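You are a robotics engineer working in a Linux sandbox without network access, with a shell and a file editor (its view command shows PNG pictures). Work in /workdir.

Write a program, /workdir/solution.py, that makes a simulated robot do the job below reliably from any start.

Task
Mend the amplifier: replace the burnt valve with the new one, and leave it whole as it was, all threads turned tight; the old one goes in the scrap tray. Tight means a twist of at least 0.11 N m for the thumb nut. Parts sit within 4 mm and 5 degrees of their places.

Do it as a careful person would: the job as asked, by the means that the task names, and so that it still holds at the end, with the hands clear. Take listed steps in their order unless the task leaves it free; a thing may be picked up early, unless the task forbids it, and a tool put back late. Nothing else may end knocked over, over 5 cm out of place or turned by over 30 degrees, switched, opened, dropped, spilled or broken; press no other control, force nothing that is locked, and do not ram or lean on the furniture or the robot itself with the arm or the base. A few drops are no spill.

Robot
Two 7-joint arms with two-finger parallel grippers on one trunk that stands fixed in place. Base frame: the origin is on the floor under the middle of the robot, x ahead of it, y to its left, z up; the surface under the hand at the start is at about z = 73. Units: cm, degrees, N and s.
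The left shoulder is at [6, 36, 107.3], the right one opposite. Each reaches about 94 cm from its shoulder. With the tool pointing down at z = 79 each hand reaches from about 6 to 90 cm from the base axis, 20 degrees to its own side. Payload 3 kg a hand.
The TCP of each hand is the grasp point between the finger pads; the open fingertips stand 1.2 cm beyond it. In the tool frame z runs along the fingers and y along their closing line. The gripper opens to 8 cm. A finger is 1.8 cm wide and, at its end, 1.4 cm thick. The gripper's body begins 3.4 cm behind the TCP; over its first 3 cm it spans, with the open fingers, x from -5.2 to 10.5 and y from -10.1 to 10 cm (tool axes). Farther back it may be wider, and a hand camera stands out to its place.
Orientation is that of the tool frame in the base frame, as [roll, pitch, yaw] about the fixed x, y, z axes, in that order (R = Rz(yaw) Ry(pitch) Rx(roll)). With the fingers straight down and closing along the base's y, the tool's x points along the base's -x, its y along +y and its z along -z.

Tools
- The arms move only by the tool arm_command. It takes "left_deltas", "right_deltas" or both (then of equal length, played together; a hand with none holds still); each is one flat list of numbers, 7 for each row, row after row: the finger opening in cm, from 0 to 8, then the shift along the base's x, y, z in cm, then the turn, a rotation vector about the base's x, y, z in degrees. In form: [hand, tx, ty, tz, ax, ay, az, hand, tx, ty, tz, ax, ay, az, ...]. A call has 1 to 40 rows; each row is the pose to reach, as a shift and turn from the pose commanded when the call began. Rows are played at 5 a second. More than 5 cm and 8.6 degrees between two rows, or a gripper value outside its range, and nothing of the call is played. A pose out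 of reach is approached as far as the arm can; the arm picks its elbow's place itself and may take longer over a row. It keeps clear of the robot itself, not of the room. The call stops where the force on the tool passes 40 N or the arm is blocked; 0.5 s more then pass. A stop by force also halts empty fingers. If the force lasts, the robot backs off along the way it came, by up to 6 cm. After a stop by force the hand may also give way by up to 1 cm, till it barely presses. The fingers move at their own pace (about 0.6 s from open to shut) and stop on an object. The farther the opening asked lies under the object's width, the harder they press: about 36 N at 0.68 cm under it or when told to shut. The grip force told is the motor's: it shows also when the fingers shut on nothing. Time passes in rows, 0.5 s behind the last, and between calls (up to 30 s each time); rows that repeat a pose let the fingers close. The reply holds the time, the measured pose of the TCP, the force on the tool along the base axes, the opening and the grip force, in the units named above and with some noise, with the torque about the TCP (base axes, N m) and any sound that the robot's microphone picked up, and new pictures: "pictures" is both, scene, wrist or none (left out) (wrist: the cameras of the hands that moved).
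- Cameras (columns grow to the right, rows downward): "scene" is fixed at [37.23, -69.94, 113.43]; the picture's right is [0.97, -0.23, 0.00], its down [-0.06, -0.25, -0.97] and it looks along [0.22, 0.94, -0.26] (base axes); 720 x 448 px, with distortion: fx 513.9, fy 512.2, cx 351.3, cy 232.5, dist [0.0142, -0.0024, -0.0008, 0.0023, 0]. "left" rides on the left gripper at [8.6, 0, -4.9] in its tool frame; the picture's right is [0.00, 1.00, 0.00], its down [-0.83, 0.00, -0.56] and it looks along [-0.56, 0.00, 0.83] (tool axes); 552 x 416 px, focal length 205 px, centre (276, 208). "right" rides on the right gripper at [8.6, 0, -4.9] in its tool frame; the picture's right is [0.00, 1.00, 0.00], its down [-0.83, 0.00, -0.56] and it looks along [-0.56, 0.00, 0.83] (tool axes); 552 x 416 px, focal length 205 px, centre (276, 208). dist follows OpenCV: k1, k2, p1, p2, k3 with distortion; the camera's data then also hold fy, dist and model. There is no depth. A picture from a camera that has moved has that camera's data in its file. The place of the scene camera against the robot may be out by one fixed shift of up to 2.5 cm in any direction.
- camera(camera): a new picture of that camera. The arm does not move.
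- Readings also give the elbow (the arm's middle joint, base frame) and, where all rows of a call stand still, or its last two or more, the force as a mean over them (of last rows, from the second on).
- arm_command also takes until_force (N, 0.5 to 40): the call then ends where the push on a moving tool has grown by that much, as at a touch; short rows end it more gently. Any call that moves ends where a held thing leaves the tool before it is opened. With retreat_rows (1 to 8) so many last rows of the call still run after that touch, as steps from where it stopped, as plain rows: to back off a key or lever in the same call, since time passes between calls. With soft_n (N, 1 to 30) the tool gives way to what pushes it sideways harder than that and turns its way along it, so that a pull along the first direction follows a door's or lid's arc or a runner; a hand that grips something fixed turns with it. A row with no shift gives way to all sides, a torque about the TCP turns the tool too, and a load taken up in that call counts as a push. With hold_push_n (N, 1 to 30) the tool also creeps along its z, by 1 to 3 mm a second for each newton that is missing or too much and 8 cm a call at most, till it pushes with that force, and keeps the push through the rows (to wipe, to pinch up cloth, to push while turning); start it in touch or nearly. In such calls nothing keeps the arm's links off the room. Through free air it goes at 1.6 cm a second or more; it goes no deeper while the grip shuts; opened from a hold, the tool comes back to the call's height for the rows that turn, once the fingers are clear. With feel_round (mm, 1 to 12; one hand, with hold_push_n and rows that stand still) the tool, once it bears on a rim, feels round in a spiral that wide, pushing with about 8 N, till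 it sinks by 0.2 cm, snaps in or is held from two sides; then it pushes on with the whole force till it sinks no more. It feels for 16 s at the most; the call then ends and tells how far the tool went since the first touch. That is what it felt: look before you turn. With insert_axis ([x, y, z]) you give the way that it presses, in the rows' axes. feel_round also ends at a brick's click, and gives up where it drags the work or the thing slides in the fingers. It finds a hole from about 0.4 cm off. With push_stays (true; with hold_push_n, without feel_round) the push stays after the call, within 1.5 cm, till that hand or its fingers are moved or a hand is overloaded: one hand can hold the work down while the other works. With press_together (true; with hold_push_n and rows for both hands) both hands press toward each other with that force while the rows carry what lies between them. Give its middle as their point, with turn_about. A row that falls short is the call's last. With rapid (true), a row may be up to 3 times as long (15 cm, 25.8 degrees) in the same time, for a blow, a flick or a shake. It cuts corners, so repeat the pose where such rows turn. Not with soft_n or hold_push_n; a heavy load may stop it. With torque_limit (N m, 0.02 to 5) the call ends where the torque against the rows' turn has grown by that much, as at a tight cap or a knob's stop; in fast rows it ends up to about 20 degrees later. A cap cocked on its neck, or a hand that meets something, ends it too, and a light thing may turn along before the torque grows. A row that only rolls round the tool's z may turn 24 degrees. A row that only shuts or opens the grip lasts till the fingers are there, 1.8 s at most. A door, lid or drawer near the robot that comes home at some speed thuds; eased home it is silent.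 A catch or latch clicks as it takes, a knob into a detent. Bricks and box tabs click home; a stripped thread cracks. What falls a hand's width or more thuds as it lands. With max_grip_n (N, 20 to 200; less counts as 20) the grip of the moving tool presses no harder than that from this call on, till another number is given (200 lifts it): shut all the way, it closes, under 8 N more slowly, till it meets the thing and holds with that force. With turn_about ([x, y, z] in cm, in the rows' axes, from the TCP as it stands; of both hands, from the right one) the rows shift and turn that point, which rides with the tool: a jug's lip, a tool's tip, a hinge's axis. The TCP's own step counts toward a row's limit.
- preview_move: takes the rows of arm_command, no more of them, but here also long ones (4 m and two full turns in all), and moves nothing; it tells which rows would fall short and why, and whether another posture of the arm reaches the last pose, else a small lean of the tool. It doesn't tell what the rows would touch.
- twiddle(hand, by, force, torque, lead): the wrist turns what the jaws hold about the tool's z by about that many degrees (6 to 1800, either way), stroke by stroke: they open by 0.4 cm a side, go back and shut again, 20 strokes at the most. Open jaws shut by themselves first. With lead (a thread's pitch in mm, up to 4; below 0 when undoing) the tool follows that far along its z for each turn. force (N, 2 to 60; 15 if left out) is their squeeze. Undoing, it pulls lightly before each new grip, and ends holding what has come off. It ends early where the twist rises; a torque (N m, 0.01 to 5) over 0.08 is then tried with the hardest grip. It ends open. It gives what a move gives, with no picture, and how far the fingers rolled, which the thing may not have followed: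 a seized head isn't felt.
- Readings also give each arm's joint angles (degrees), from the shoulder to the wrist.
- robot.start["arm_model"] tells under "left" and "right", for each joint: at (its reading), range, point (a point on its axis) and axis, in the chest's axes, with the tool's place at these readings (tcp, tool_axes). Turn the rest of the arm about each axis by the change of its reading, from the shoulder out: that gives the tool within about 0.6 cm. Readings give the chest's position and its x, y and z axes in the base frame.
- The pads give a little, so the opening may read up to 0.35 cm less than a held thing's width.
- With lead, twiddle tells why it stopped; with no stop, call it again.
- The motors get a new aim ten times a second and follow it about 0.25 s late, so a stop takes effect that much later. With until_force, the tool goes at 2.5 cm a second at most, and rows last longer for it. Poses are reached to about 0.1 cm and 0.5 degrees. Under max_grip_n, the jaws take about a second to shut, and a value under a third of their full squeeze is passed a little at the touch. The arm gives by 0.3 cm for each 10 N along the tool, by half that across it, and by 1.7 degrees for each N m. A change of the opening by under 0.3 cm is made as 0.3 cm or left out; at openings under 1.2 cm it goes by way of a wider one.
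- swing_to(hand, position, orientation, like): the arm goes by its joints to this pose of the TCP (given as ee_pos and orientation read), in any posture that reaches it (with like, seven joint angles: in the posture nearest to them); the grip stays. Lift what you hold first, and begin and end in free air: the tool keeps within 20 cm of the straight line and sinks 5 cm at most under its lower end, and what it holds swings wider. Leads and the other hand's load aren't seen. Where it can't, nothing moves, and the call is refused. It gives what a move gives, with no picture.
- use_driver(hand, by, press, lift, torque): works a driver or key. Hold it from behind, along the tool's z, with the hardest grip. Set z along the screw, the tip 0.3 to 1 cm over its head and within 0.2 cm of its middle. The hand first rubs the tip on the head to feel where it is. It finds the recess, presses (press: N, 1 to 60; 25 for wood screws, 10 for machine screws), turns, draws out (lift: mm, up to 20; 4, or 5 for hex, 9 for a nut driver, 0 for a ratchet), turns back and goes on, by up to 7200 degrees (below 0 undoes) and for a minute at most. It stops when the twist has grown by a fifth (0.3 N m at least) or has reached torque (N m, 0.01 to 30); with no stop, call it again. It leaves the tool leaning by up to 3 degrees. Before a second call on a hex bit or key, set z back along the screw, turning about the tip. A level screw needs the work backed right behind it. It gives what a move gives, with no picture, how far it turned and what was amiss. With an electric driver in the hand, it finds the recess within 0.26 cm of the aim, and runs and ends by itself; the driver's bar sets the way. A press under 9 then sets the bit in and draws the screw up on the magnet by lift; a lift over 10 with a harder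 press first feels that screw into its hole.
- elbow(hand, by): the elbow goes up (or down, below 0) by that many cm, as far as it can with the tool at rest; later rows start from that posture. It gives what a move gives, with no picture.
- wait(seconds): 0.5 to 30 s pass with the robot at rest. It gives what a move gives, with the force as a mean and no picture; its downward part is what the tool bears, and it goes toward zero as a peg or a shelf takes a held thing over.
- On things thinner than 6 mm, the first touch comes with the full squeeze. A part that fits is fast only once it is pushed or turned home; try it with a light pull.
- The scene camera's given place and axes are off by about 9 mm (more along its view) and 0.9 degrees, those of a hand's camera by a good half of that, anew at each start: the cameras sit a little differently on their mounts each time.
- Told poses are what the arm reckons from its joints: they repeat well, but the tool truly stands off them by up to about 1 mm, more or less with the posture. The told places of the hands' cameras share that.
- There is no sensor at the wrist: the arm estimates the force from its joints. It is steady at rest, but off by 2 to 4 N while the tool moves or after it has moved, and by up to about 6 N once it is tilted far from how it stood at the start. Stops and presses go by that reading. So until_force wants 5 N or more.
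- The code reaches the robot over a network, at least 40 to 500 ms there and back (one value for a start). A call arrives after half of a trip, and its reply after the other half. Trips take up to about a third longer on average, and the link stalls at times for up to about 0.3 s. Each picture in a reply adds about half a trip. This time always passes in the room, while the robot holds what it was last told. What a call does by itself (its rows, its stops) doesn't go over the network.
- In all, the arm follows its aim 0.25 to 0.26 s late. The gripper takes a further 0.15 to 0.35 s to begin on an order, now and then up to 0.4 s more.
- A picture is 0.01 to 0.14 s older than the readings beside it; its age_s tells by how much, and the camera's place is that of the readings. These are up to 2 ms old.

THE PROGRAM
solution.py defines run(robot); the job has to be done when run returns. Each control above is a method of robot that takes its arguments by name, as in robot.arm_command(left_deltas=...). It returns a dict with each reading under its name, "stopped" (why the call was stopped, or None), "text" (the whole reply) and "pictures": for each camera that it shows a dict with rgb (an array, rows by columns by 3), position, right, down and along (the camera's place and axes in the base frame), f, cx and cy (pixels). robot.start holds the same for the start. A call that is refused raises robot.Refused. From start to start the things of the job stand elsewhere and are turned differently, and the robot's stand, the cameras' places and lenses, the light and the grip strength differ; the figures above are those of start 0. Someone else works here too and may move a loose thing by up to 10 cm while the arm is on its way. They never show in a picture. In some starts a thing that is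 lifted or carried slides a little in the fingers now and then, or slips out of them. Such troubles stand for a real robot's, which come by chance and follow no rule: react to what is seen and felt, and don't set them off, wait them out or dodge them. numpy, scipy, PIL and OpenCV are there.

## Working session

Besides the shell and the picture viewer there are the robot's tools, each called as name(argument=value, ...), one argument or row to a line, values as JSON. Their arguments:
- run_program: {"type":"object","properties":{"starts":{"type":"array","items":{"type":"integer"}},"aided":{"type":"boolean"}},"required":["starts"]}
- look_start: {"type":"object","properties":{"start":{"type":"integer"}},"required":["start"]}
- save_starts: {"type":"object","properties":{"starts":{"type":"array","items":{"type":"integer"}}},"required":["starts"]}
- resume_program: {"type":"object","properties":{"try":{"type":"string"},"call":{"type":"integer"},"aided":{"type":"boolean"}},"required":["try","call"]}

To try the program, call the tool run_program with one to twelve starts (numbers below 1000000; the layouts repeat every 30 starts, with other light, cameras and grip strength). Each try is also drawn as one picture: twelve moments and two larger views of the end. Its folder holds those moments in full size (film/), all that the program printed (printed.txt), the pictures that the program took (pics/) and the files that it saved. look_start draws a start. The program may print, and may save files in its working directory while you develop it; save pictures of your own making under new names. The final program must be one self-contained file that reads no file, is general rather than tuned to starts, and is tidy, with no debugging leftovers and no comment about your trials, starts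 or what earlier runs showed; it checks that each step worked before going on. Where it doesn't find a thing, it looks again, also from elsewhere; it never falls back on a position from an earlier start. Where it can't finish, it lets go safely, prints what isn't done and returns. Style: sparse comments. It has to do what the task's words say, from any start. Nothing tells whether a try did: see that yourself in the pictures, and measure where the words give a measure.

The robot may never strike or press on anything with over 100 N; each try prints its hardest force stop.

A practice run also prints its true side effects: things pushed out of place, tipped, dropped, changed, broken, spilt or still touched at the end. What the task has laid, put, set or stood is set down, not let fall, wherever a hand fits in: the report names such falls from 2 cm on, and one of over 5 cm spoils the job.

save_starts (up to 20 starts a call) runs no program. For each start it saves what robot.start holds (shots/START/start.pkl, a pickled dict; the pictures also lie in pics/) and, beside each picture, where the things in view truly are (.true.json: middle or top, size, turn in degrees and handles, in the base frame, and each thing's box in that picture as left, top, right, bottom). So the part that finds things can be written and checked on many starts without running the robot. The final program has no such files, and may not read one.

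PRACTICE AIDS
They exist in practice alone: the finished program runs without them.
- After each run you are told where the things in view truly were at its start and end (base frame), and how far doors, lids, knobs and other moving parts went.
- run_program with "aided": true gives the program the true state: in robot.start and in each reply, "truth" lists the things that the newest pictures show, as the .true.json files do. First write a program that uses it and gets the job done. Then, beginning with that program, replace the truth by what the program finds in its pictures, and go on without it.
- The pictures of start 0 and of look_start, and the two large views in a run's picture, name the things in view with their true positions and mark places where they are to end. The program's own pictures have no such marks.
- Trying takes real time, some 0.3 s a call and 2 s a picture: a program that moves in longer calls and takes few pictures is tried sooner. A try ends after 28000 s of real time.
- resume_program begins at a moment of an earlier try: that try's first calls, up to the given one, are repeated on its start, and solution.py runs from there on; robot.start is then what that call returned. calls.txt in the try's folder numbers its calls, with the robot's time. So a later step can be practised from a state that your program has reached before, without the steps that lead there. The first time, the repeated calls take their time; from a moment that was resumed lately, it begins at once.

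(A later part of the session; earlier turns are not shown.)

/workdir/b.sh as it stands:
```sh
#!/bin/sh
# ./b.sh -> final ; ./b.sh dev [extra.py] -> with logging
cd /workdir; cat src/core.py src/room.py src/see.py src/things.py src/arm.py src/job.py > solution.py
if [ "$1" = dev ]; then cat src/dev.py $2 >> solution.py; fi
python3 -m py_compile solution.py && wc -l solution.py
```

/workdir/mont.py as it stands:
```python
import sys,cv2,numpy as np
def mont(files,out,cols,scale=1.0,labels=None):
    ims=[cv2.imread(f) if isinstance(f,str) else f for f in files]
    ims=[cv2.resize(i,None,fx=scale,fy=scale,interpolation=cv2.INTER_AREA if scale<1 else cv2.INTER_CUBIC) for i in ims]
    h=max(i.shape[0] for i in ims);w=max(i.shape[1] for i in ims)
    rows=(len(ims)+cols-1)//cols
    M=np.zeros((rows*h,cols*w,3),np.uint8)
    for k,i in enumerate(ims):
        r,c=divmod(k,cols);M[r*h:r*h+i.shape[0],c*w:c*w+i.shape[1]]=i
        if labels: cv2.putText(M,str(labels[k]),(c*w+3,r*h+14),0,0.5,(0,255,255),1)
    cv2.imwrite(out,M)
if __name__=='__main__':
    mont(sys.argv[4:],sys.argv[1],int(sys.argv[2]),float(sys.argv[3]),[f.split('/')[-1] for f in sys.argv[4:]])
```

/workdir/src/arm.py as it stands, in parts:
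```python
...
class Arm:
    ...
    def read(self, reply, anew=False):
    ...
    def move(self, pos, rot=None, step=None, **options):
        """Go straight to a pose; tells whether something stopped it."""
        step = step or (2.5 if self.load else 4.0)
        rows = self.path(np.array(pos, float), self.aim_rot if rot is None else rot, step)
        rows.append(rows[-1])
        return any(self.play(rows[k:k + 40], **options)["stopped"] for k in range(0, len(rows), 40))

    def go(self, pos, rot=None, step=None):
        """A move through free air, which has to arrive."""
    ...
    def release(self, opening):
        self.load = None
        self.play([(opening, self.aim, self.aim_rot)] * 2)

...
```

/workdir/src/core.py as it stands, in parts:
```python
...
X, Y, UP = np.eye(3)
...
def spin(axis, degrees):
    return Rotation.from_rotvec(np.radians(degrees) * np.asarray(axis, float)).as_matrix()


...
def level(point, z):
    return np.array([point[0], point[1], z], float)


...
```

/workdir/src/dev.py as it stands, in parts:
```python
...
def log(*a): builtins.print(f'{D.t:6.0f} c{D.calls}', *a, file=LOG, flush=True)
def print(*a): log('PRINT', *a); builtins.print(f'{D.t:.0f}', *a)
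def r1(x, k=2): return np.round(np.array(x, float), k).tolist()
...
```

View /workdir/v/a.png

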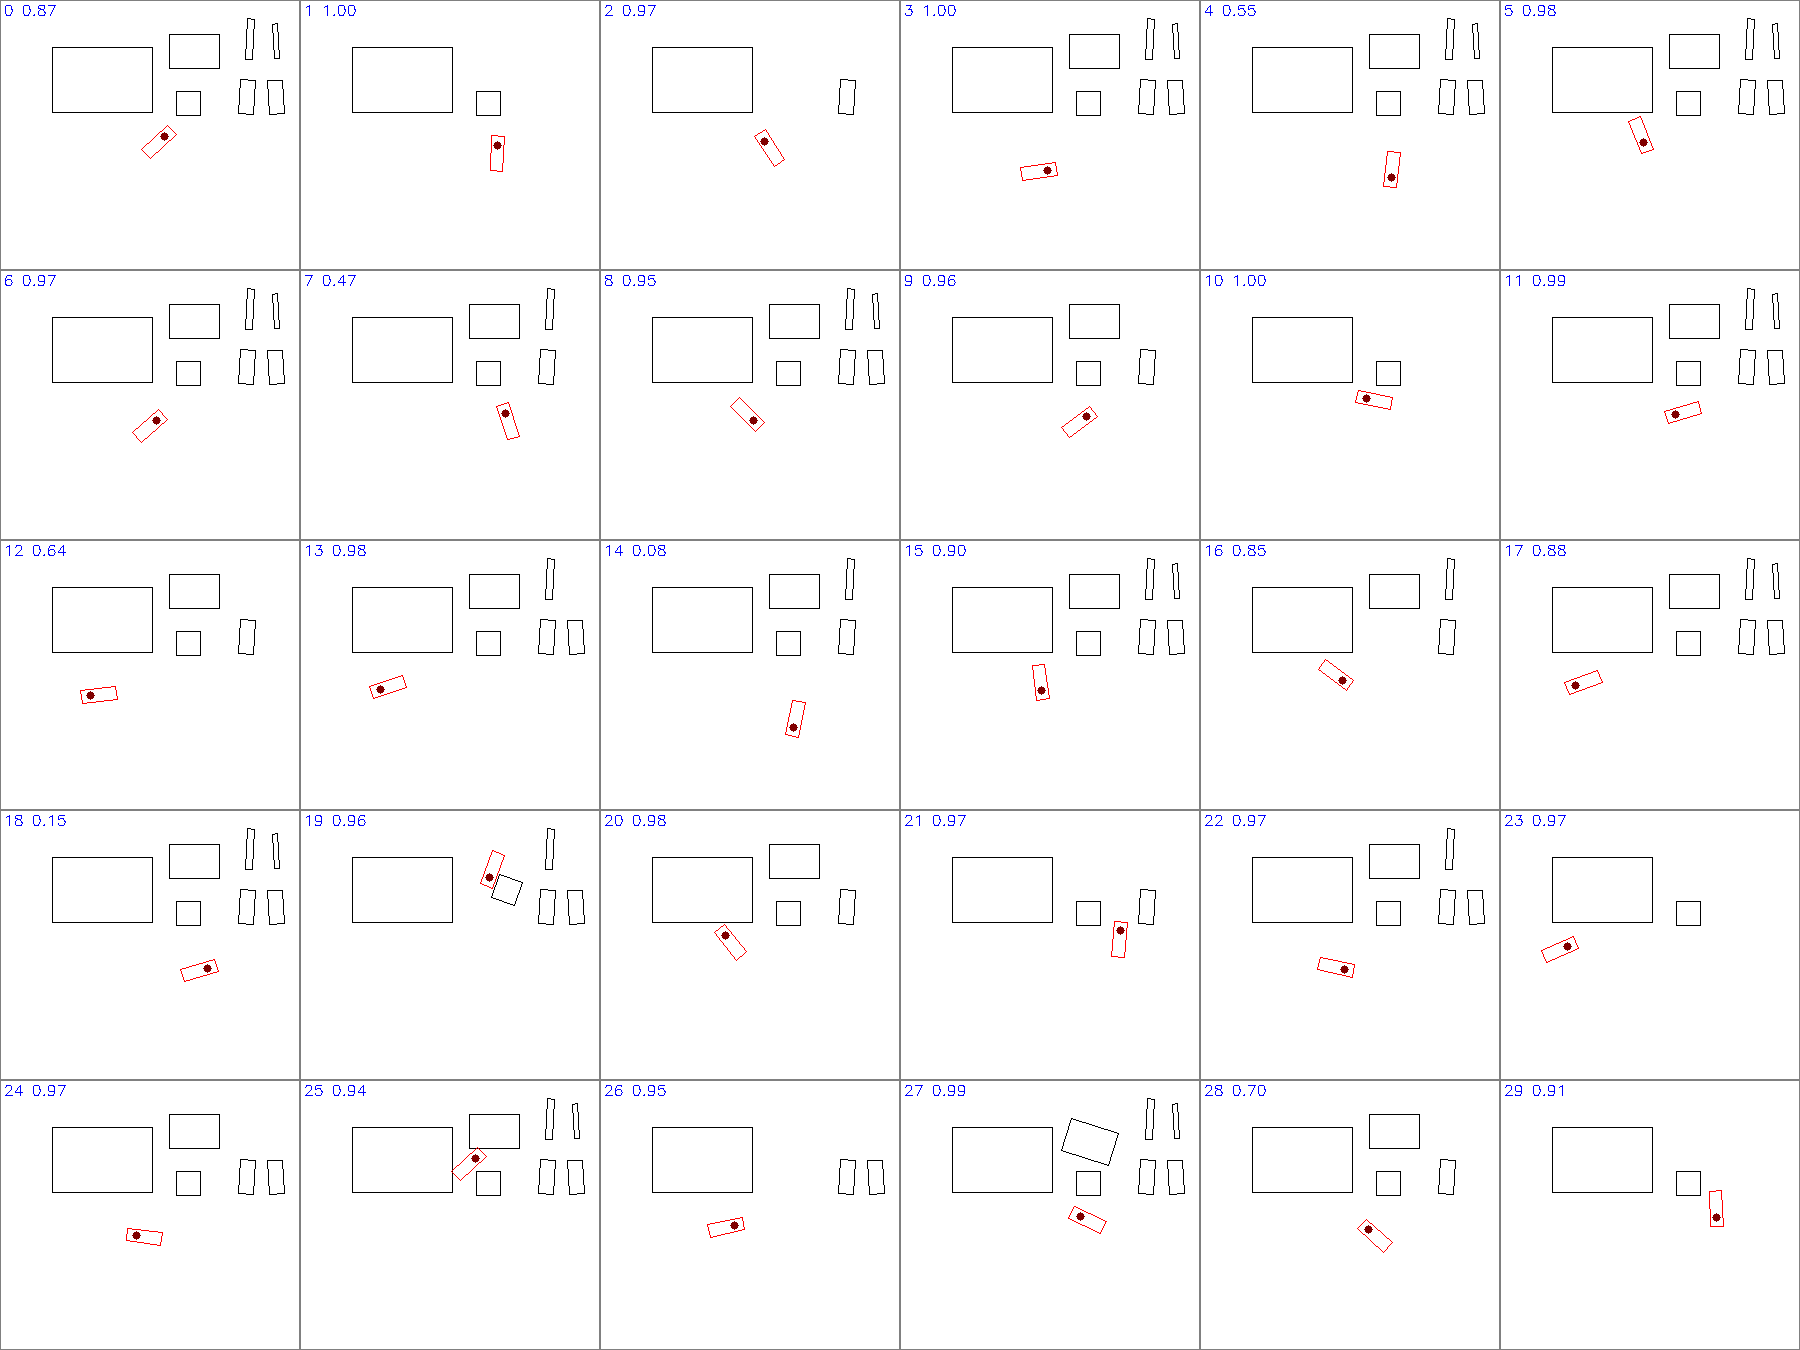

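```bash
cd /workdir
cat > e9.py <<'E'

def experiment(robot):
    class R:
        start = dict(robot.start, pictures={s: dict(rgb=np.zeros((8, 8, 3), np.uint8), position=np.zeros(3), right=X, down=Y, along=UP) for s in ('left', 'right')})
        def __getattr__(s, n): return getattr(robot, n)
    A = Arm(R(), 'left'); A.opening = 1.6
    def show(tag):
        r = robot.wait(seconds=0.6); A.read(r)
        c = robot.camera(camera='left'); t = [t for t in c['truth'] if t['name'] == 'valve']
        t = min(t, key=lambda t: norm(np.array(t['centre']) - A.pos))
        log(tag, A.gap, r1(A.pos), 'F', r['left_wrist_force'], r['left_ft_torque'], 'grip', r['left_gripper_force'], t['centre'], t['yaw'], t['tilt'])
    show('start')
    A.release(3.3); show('3.3')
    A.release(3.8); show('3.8')
    A.release(4.4); show('4.4')
    rot = A.aim_rot
    A.move(A.aim, spin(UP, 40) @ rot); show('turn')
    A.move(A.aim, rot); show('back')
    A.move(A.aim + 0.5 * UP, step=0.15); show('up')
    A.move(A.aim + 3 * UP, step=0.3); show('up3')
E
./b.sh dev e9.py
```

```text
1465 solution.py
```

resume_program(
  try="023_start19",
  call=347,
  aided=true,
)

```text
start 19: the program ran to its end; ended at 761 s after 23 calls; force stops 0; side effects: none; picture: runs/024_start19/film.png
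truly, at the start (base frame, cm): valve cage middle [58.6, -1.0, 85.5], turned -90.0 degrees; valve middle [58.6, 0.2, 83.3], turned -90.0 degrees; valve middle [66.2, -23.6, 74.5], turned 61.0 degrees; thumb nut middle [55.8, 7.8, 89.5], turned -90.0 degrees; thumb nut middle [61.4, 7.8, 89.5], turned -90.0 degrees; thumb nut middle [55.8, -9.8, 89.5], turned -90.0 degrees; thumb nut middle [61.4, -9.8, 89.5], turned -90.0 degrees; burnt valve middle [58.6, -5.6, 83.3], turned -90.0 degrees; scrap top [46.2, -11.8, 73.4], turned 89.0 degrees; valve holder middle [61.1, -27.2, 73.9], turned -109.0 degrees; covered pickup middle [56.8, -37.3, 74.2], turned -94.0 degrees; open-coil pickup middle [56.8, -44.5, 74.2], turned -87.0 degrees; valve amp middle [61.2, -1.0, 81.4], turned -90.0 degrees; tailpiece middle [71.3, -38.0, 73.7], turned -93.0 degrees
truly, at the end (base frame, cm): valve damper middle [42.6, 29.0, 73.7], turned 0.0 degrees; valve cage middle [57.7, 28.0, 79.3], turned -90.0 degrees; valve middle [58.6, 0.2, 83.3], turned -90.0 degrees; valve middle [58.6, -5.7, 83.4], turned -168.0 degrees; thumb nut middle [42.6, 12.7, 73.6], turned 152.0 degrees; thumb nut middle [42.7, 18.4, 73.6], turned 160.0 degrees; thumb nut middle [39.7, 3.7, 73.6], turned -148.0 degrees; thumb nut middle [42.6, -1.3, 73.6], turned 149.0 degrees; burnt valve middle [46.2, -12.8, 74.9], turned -1.0 degrees; scrap top [45.9, -11.9, 73.4], turned 87.0 degrees; valve amp middle [61.1, -1.0, 81.4], turned -90.0 degrees; scrap tray middle [45.9, -11.9, 74.6], turned 87.0 degrees; valve holder middle [61.1, -27.2, 73.9], turned -109.0 degrees; leaflet middle [86.5, -1.0, 86.3], turned -87.0 degrees; covered pickup middle [56.8, -37.3, 74.2], turned -94.0 degrees; open-coil pickup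 middle [56.8, -44.5, 74.2], turned -87.0 degrees
truly, parts that move: brown parts box right side turns from 90 (shut) to 0 (open) degrees: 0 at the start, 0 to 0 on the way, 0 at the end; brown parts box right back ear turns from 90 (shut) to 0 (open) degrees: 0 at the start, 0 to 0 on the way, 0 at the end; brown parts box right front ear turns from 90 (shut) to 0 (open) degrees: -0 at the start, -0 to -0 on the way, -0 at the end
```

```bash
cd /workdir && cat runs/024_start19/log.txt; python3 -c "
import glob
from mont import mont
f=sorted(x for x in glob.glob('runs/024_start19/pics/*.png') if 'left' in x); print(f)
mont(f[-8:],'v/a.png',4,0.75,[x[-14:] for x in f[-8:]])"
```

```text
   736 c2 start 2.82 [58.66, -5.46, 85.91] F [1.0, 3.0, 1.2] [-0.01, 0.03, 0.12] grip 33.1 [58.6, -5.6, 83.4] 153.0 0
   742 c5 3.3 3.33 [58.63, -5.5, 85.88] F [0.9, 3.4, 0.6] [0.17, 0.0, 0.11] grip 0.1 [58.4, -5.6, 83.4] 153.0 3
   744 c8 3.8 3.81 [58.65, -5.44, 85.88] F [0.9, 4.0, 0.3] [0.05, -0.03, 0.09] grip 0.1 [58.3, -5.6, 83.5] 153.0 4
   747 c11 4.4 4.38 [58.7, -5.45, 85.88] F [2.5, 5.1, 2.0] [0.07, 0.08, 0.04] grip 0.0 [58.2, -5.6, 83.5] 153.0 6
   749 c12    resid left [-0.31, 0.07, 0.13] [-1.1, -0.4, -1.5] [59.0, -5.0, 86.0] q7 -36.4
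   750 c14 turn 4.41 [58.35, -5.39, 86.04] F [-10.7, 10.8, 6.9] [-0.56, -0.28, -0.79] grip 0.0 [58.6, -5.7, 83.4] -168.0 0
   753 c17 back 4.41 [58.66, -5.55, 85.86] F [0.6, 2.7, 0.4] [-0.18, 0.12, 0.07] grip 0.0 [58.6, -5.7, 83.4] -168.0 0
   756 c20 up 4.41 [58.66, -5.53, 86.35] F [0.9, 3.7, -1.0] [-0.3, 0.18, 0.03] grip 0.0 [58.6, -5.7, 83.4] -168.0 0
   760 c23 up3 4.41 [58.66, -5.5, 89.34] F [-0.8, 1.6, -1.1] [-0.06, -0.03, -0.1] grip 0.0 [58.6, -5.7, 83.4] -168.0 0
   760 c23 END cpu 1
['runs/024_start19/pics/401_left.png', 'runs/024_start19/pics/404_left.png', 'runs/024_start19/pics/407_left.png', 'runs/024_start19/pics/410_left.png', 'runs/024_start19/pics/413_left.png', 'runs/024_start19/pics/416_left.png', 'runs/024_start19/pics/419_left.png', 'runs/024_start19/pics/422_left.png']
```

View /workdir/v/a.png

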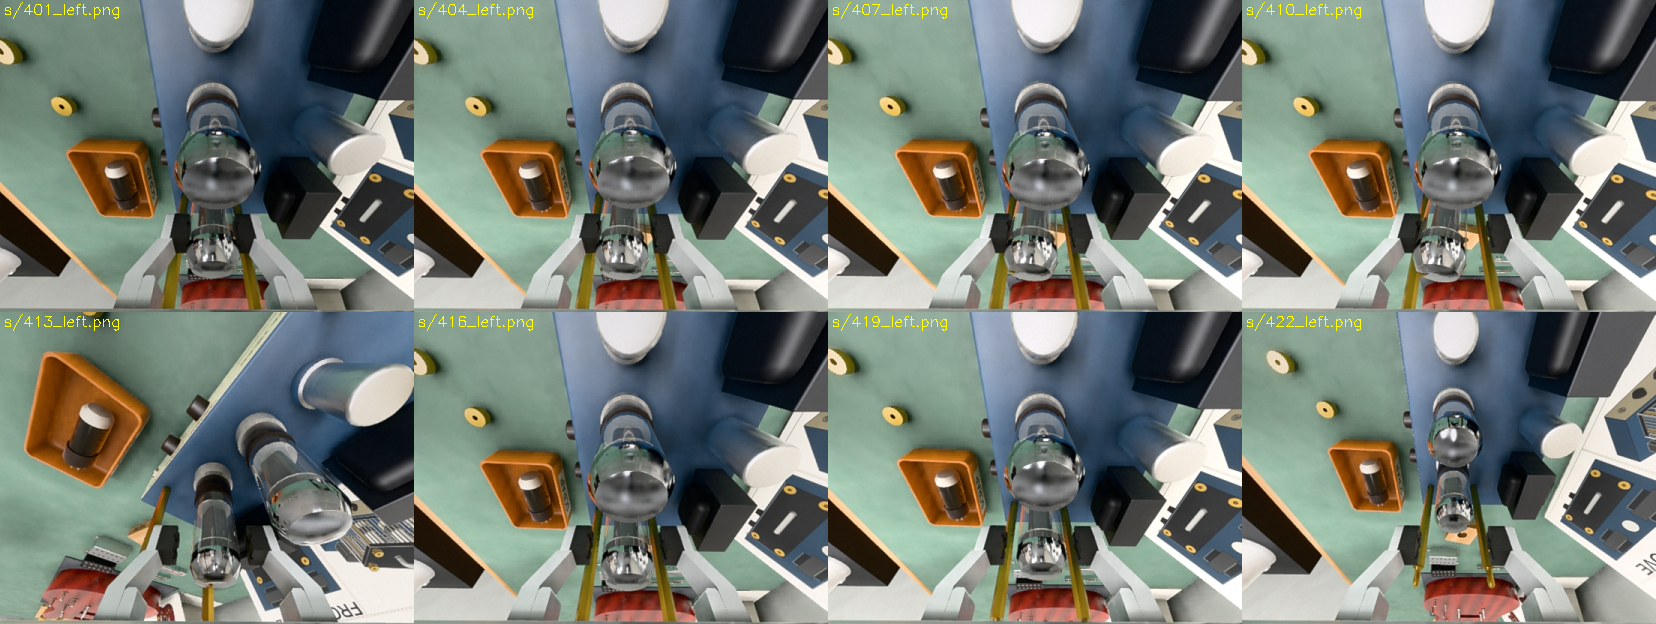

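```bash
cd /workdir && python3 - <<'E'
s=open('e9.py').read()
head=s[:s.index("    show('start')")]
open('e9h.py','w').write(head)
open('e9.py','w').write(head+'''    p, rot = A.aim, A.aim_rot
    A.release(3.5); show('3.5')
    for a in (12, -12, 0):
        A.move(p, spin(UP, a) @ rot); show(f'turn {a}')
    A.release(4.4); show('4.4')
    for d in (0.5, -0.5, 0):
        A.move(p + d * rot[:, 0], step=0.25); show(f'x {d}')
    for d in (-0.4, -0.8, 0):
        A.move(p + d * UP, step=0.25); show(f'z {d}')
    A.release(5.5); show('5.5')
''')
E
./b.sh dev e9.py
```

```text
1466 solution.py
```

resume_program(
  try="023_start19",
  call=347,
  aided=true,
)

```text
start 19: the program ran to its end; ended at 770 s after 36 calls; force stops 0; side effects: va valve1 is still touched; picture: runs/025_start19/film.png
truly, at the start (base frame, cm): valve cage middle [58.6, -1.0, 85.5], turned -90.0 degrees; valve middle [58.6, 0.2, 83.3], turned -90.0 degrees; valve middle [66.2, -23.6, 74.5], turned 61.0 degrees; thumb nut middle [55.8, 7.8, 89.5], turned -90.0 degrees; thumb nut middle [61.4, 7.8, 89.5], turned -90.0 degrees; thumb nut middle [55.8, -9.8, 89.5], turned -90.0 degrees; thumb nut middle [61.4, -9.8, 89.5], turned -90.0 degrees; burnt valve middle [58.6, -5.6, 83.3], turned -90.0 degrees; scrap top [46.2, -11.8, 73.4], turned 89.0 degrees; valve holder middle [61.1, -27.2, 73.9], turned -109.0 degrees; covered pickup middle [56.8, -37.3, 74.2], turned -94.0 degrees; open-coil pickup middle [56.8, -44.5, 74.2], turned -87.0 degrees; valve amp middle [61.2, -1.0, 81.4], turned -90.0 degrees; tailpiece middle [71.3, -38.0, 73.7], turned -93.0 degrees
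truly, at the end (base frame, cm): valve damper middle [42.6, 29.0, 73.7], turned 0.0 degrees; valve cage middle [57.7, 28.0, 79.3], turned -90.0 degrees; valve middle [58.6, 0.2, 83.3], turned -90.0 degrees; valve middle [57.9, -5.6, 83.7], turned 153.0 degrees; thumb nut middle [42.6, 12.7, 73.6], turned 152.0 degrees; thumb nut middle [42.7, 18.4, 73.6], turned 160.0 degrees; thumb nut middle [39.7, 3.7, 73.6], turned -148.0 degrees; thumb nut middle [42.6, -1.3, 73.6], turned 149.0 degrees; burnt valve middle [46.2, -12.8, 74.9], turned -1.0 degrees; scrap top [45.9, -11.9, 73.4], turned 87.0 degrees; valve amp middle [61.1, -1.0, 81.4], turned -90.0 degrees; scrap tray middle [45.9, -11.9, 74.6], turned 87.0 degrees; valve holder middle [61.1, -27.2, 73.9], turned -109.0 degrees; leaflet middle [86.5, -1.0, 86.3], turned -87.0 degrees; covered pickup middle [56.8, -37.3, 74.2], turned -94.0 degrees; open-coil pickup middle [56.8, -44.5, 74.2], turned -87.0 degrees
```

```bash
cd /workdir && cat runs/025_start19/log.txt
```

```text
   740 c3 3.5 3.51 [58.63, -5.49, 85.89] F [1.5, 4.4, 1.3] [0.05, 0.03, 0.12] grip 0.0 [58.4, -5.6, 83.4] 153.0 4
   742 c6 turn 12 3.51 [58.66, -5.47, 85.88] F [1.4, 4.2, -1.3] [0.18, 0.25, -0.03] grip 0.0 [58.4, -5.7, 83.4] 165.0 3
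   745 c9 turn -12 3.54 [58.69, -5.48, 85.88] F [1.3, 4.2, -0.9] [0.12, 0.09, -0.08] grip 0.1 [58.4, -5.6, 83.4] 141.0 3
   748 c12 turn 0 3.51 [58.66, -5.49, 85.87] F [2.1, 4.6, -0.6] [0.02, 0.16, 0.04] grip 0.0 [58.4, -5.6, 83.4] 153.0 3
   750 c15 4.4 4.41 [58.73, -5.43, 85.87] F [3.7, 3.0, 0.0] [0.2, 0.23, -0.02] grip 0.0 [58.2, -5.6, 83.5] 153.0 6
   752 c16    resid left [0.04, -0.34, -0.02] [-0.7, -0.2, -0.1] [59.0, -5.0, 86.0] q7 -71.9
   753 c18 x 0.5 4.38 [58.69, -5.29, 85.89] F [3.2, -3.9, -0.4] [-0.29, 0.01, -0.04] grip 0.1 [58.2, -5.5, 83.5] 153.0 6
   755 c19    resid left [0.13, 0.38, 0.0] [0.7, 0.0, 0.2] [59.0, -6.0, 86.0] q7 -70.4
   756 c21 x -0.5 4.41 [58.79, -5.58, 85.91] F [1.6, 10.4, 1.5] [0.28, 0.15, -0.05] grip 0.1 [58.3, -5.7, 83.5] 153.0 6
   759 c24 x 0 4.41 [58.75, -5.45, 85.88] F [3.9, 2.4, -0.8] [0.18, 0.28, -0.03] grip 0.1 [58.2, -5.6, 83.5] 153.0 6
   760 c25    resid left [0.08, 0.02, 0.29] [0.1, 0.1, 0.1] [59.0, -5.0, 86.0] q7 -71.1
   761 c27 z -0.4 4.41 [58.74, -5.44, 85.8] F [1.6, 3.5, 6.0] [0.22, 0.25, 0.01] grip 0.1 [58.2, -5.6, 83.4] 153.0 6
   763 c28    resid left [0.12, 0.01, 0.6] [-0.0, 0.2, 0.1] [59.0, -5.0, 85.0] q7 -71.3
   764 c30 z -0.8 4.44 [58.78, -5.45, 85.71] F [1.5, 4.5, 13.0] [0.22, 0.52, -0.01] grip 0.2 [58.2, -5.6, 83.4] 153.0 6
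   767 c33 z 0 4.38 [58.73, -5.44, 85.82] F [1.6, 4.3, 0.2] [-0.12, 0.04, -0.01] grip 0.1 [58.2, -5.6, 83.5] 153.0 6
   769 c36 5.5 5.49 [58.67, -5.47, 85.85] F [-0.8, 3.9, 1.4] [-0.22, -0.01, 0.02] grip 0.0 [57.9, -5.6, 83.7] 153.0 11
   769 c36 END cpu 1
```

```bash
cd /workdir && python3 - <<'E'
head=open('e9h.py').read()
open('e9.py','w').write(head+'''    p, rot = A.aim, A.aim_rot
    A.move(level(A.aim, 84.6), step=0.15, until_force=25); A.go(level(A.aim, 85.6)); show('snapped')
    p = A.aim
    A.release(3.5); show('3.5')
    A.release(4.2); show('4.2')
    for a in (12, -12, 0):
        A.move(p, spin(UP, a) @ rot); show(f'turn {a}')
    for a in (6, -6, 0):
        A.move(p, rot @ spin(Y, a)); show(f'pitch {a}')
    A.move(p - 1.5 * UP, step=0.15, until_force=30); show('down')
    A.move(p); show('back')
    A.release(5.0); show('5.0')
    A.release(6.0); show('6.0')
''')
E
./b.sh dev e9.py
```

```text
1469 solution.py
```

resume_program(
  try="023_start19",
  call=347,
  aided=true,
)

```text
start 19: the program ran to its end; ended at 776 s after 40 calls; force stops 0; side effects: none; picture: runs/026_start19/film.png
truly, at the start (base frame, cm): valve cage middle [58.6, -1.0, 85.5], turned -90.0 degrees; valve middle [58.6, 0.2, 83.3], turned -90.0 degrees; valve middle [66.2, -23.6, 74.5], turned 61.0 degrees; thumb nut middle [55.8, 7.8, 89.5], turned -90.0 degrees; thumb nut middle [61.4, 7.8, 89.5], turned -90.0 degrees; thumb nut middle [55.8, -9.8, 89.5], turned -90.0 degrees; thumb nut middle [61.4, -9.8, 89.5], turned -90.0 degrees; burnt valve middle [58.6, -5.6, 83.3], turned -90.0 degrees; scrap top [46.2, -11.8, 73.4], turned 89.0 degrees; valve holder middle [61.1, -27.2, 73.9], turned -109.0 degrees; covered pickup middle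 [56.8, -37.3, 74.2], turned -94.0 degrees; open-coil pickup middle [56.8, -44.5, 74.2], turned -87.0 degrees; valve amp middle [61.2, -1.0, 81.4], turned -90.0 degrees; tailpiece middle [71.3, -38.0, 73.7], turned -93.0 degrees
truly, at the end (base frame, cm): valve damper middle [42.6, 29.0, 73.7], turned 0.0 degrees; valve cage middle [57.7, 28.0, 79.3], turned -90.0 degrees; valve middle [58.5, 0.2, 83.3], turned -91.0 degrees; valve middle [58.4, -5.6, 83.3], turned 156.0 degrees; thumb nut middle [42.6, 12.7, 73.6], turned 152.0 degrees; thumb nut middle [42.7, 18.4, 73.6], turned 160.0 degrees; thumb nut middle [39.7, 3.7, 73.6], turned -148.0 degrees; thumb nut middle [42.6, -1.3, 73.6], turned 149.0 degrees; burnt valve middle [46.2, -12.8, 74.9], turned -1.0 degrees; scrap top [45.9, -11.9, 73.4], turned 87.0 degrees; valve amp middle [61.0, -1.0, 81.4], turned -91.0 degrees; scrap tray middle [45.9, -11.9, 74.6], turned 87.0 degrees; valve holder middle [61.1, -27.2, 73.9], turned -109.0 degrees; leaflet middle [86.5, -1.0, 86.3], turned -87.0 degrees; covered pickup middle [56.8, -37.3, 74.2], turned -94.0 degrees; open-coil pickup middle [56.8, -44.5, 74.2], turned -87.0 degrees
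```

```bash
cd /workdir && cat runs/026_start19/log.txt
```

```text
   738 c1    ['heard: snap']
   738 c1    stop left [58.68, -5.41, 85.78] touch
   740 c4 snapped 2.82 [58.68, -5.41, 85.78] F [-1.1, 4.3, 2.7] [-0.08, 0.2, 0.09] grip 32.7 [58.6, -5.6, 83.3] 153.0 0
   745 c7 3.5 3.45 [58.85, -5.42, 85.77] F [7.2, -0.4, -2.4] [-0.11, 0.18, 0.03] grip 0.1 [58.5, -5.6, 83.3] 153.0 0
   748 c10 4.2 4.11 [59.1, -5.39, 85.77] F [7.5, -0.5, -1.4] [-0.05, 0.12, 0.04] grip 0.0 [58.4, -5.6, 83.3] 152.0 0
   750 c11    resid left [0.34, 0.32, 0.17] [0.4, 0.2, -0.3] [59.0, -5.0, 86.0] q7 -60.9
   751 c13 turn 12 4.14 [59.02, -5.09, 85.77] F [3.8, 11.1, 2.9] [-0.13, 0.25, -0.15] grip 0.0 [58.4, -5.6, 83.3] 156.0 0
   754 c16 turn -12 4.2 [58.77, -5.53, 85.64] F [-1.3, 2.0, -1.1] [-0.07, -0.09, 0.02] grip 0.1 [58.4, -5.6, 83.3] 156.0 0
   756 c19 turn 0 4.2 [58.81, -5.49, 85.57] F [-0.5, 2.1, 1.4] [-0.08, -0.03, 0.09] grip 0.1 [58.4, -5.6, 83.3] 156.0 0
   759 c22 pitch 6 4.2 [58.72, -5.45, 85.67] F [1.4, 1.2, -1.3] [0.02, 0.21, 0.06] grip 0.0 [58.4, -5.6, 83.3] 156.0 0
   761 c25 pitch -6 4.2 [58.78, -5.43, 85.62] F [0.0, 1.6, -1.2] [-0.05, 0.0, -0.04] grip 0.1 [58.4, -5.6, 83.3] 156.0 0
   764 c28 pitch 0 4.2 [58.77, -5.43, 85.68] F [1.6, 2.3, -0.5] [-0.18, 0.29, -0.03] grip 0.1 [58.4, -5.6, 83.3] 156.0 0
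   768 c31 down 4.2 [58.75, -5.53, 84.18] F [-0.8, 2.3, 1.4] [-0.14, 0.03, 0.06] grip 0.1 [58.4, -5.6, 83.3] 156.0 0
   770 c34 back 4.2 [58.75, -5.46, 85.59] F [0.3, 1.0, -1.1] [-0.11, 0.11, -0.14] grip 0.1 [58.4, -5.6, 83.3] 156.0 0
   773 c37 5.0 5.01 [58.75, -5.46, 85.59] F [0.3, 1.0, -1.0] [-0.1, 0.13, -0.15] grip 0.0 [58.4, -5.6, 83.3] 156.0 0
   776 c40 6.0 6.0 [58.75, -5.46, 85.59] F [0.3, 1.0, -1.1] [-0.11, 0.12, -0.14] grip 0.1 [58.4, -5.6, 83.3] 156.0 0
   776 c40 END cpu 1
```

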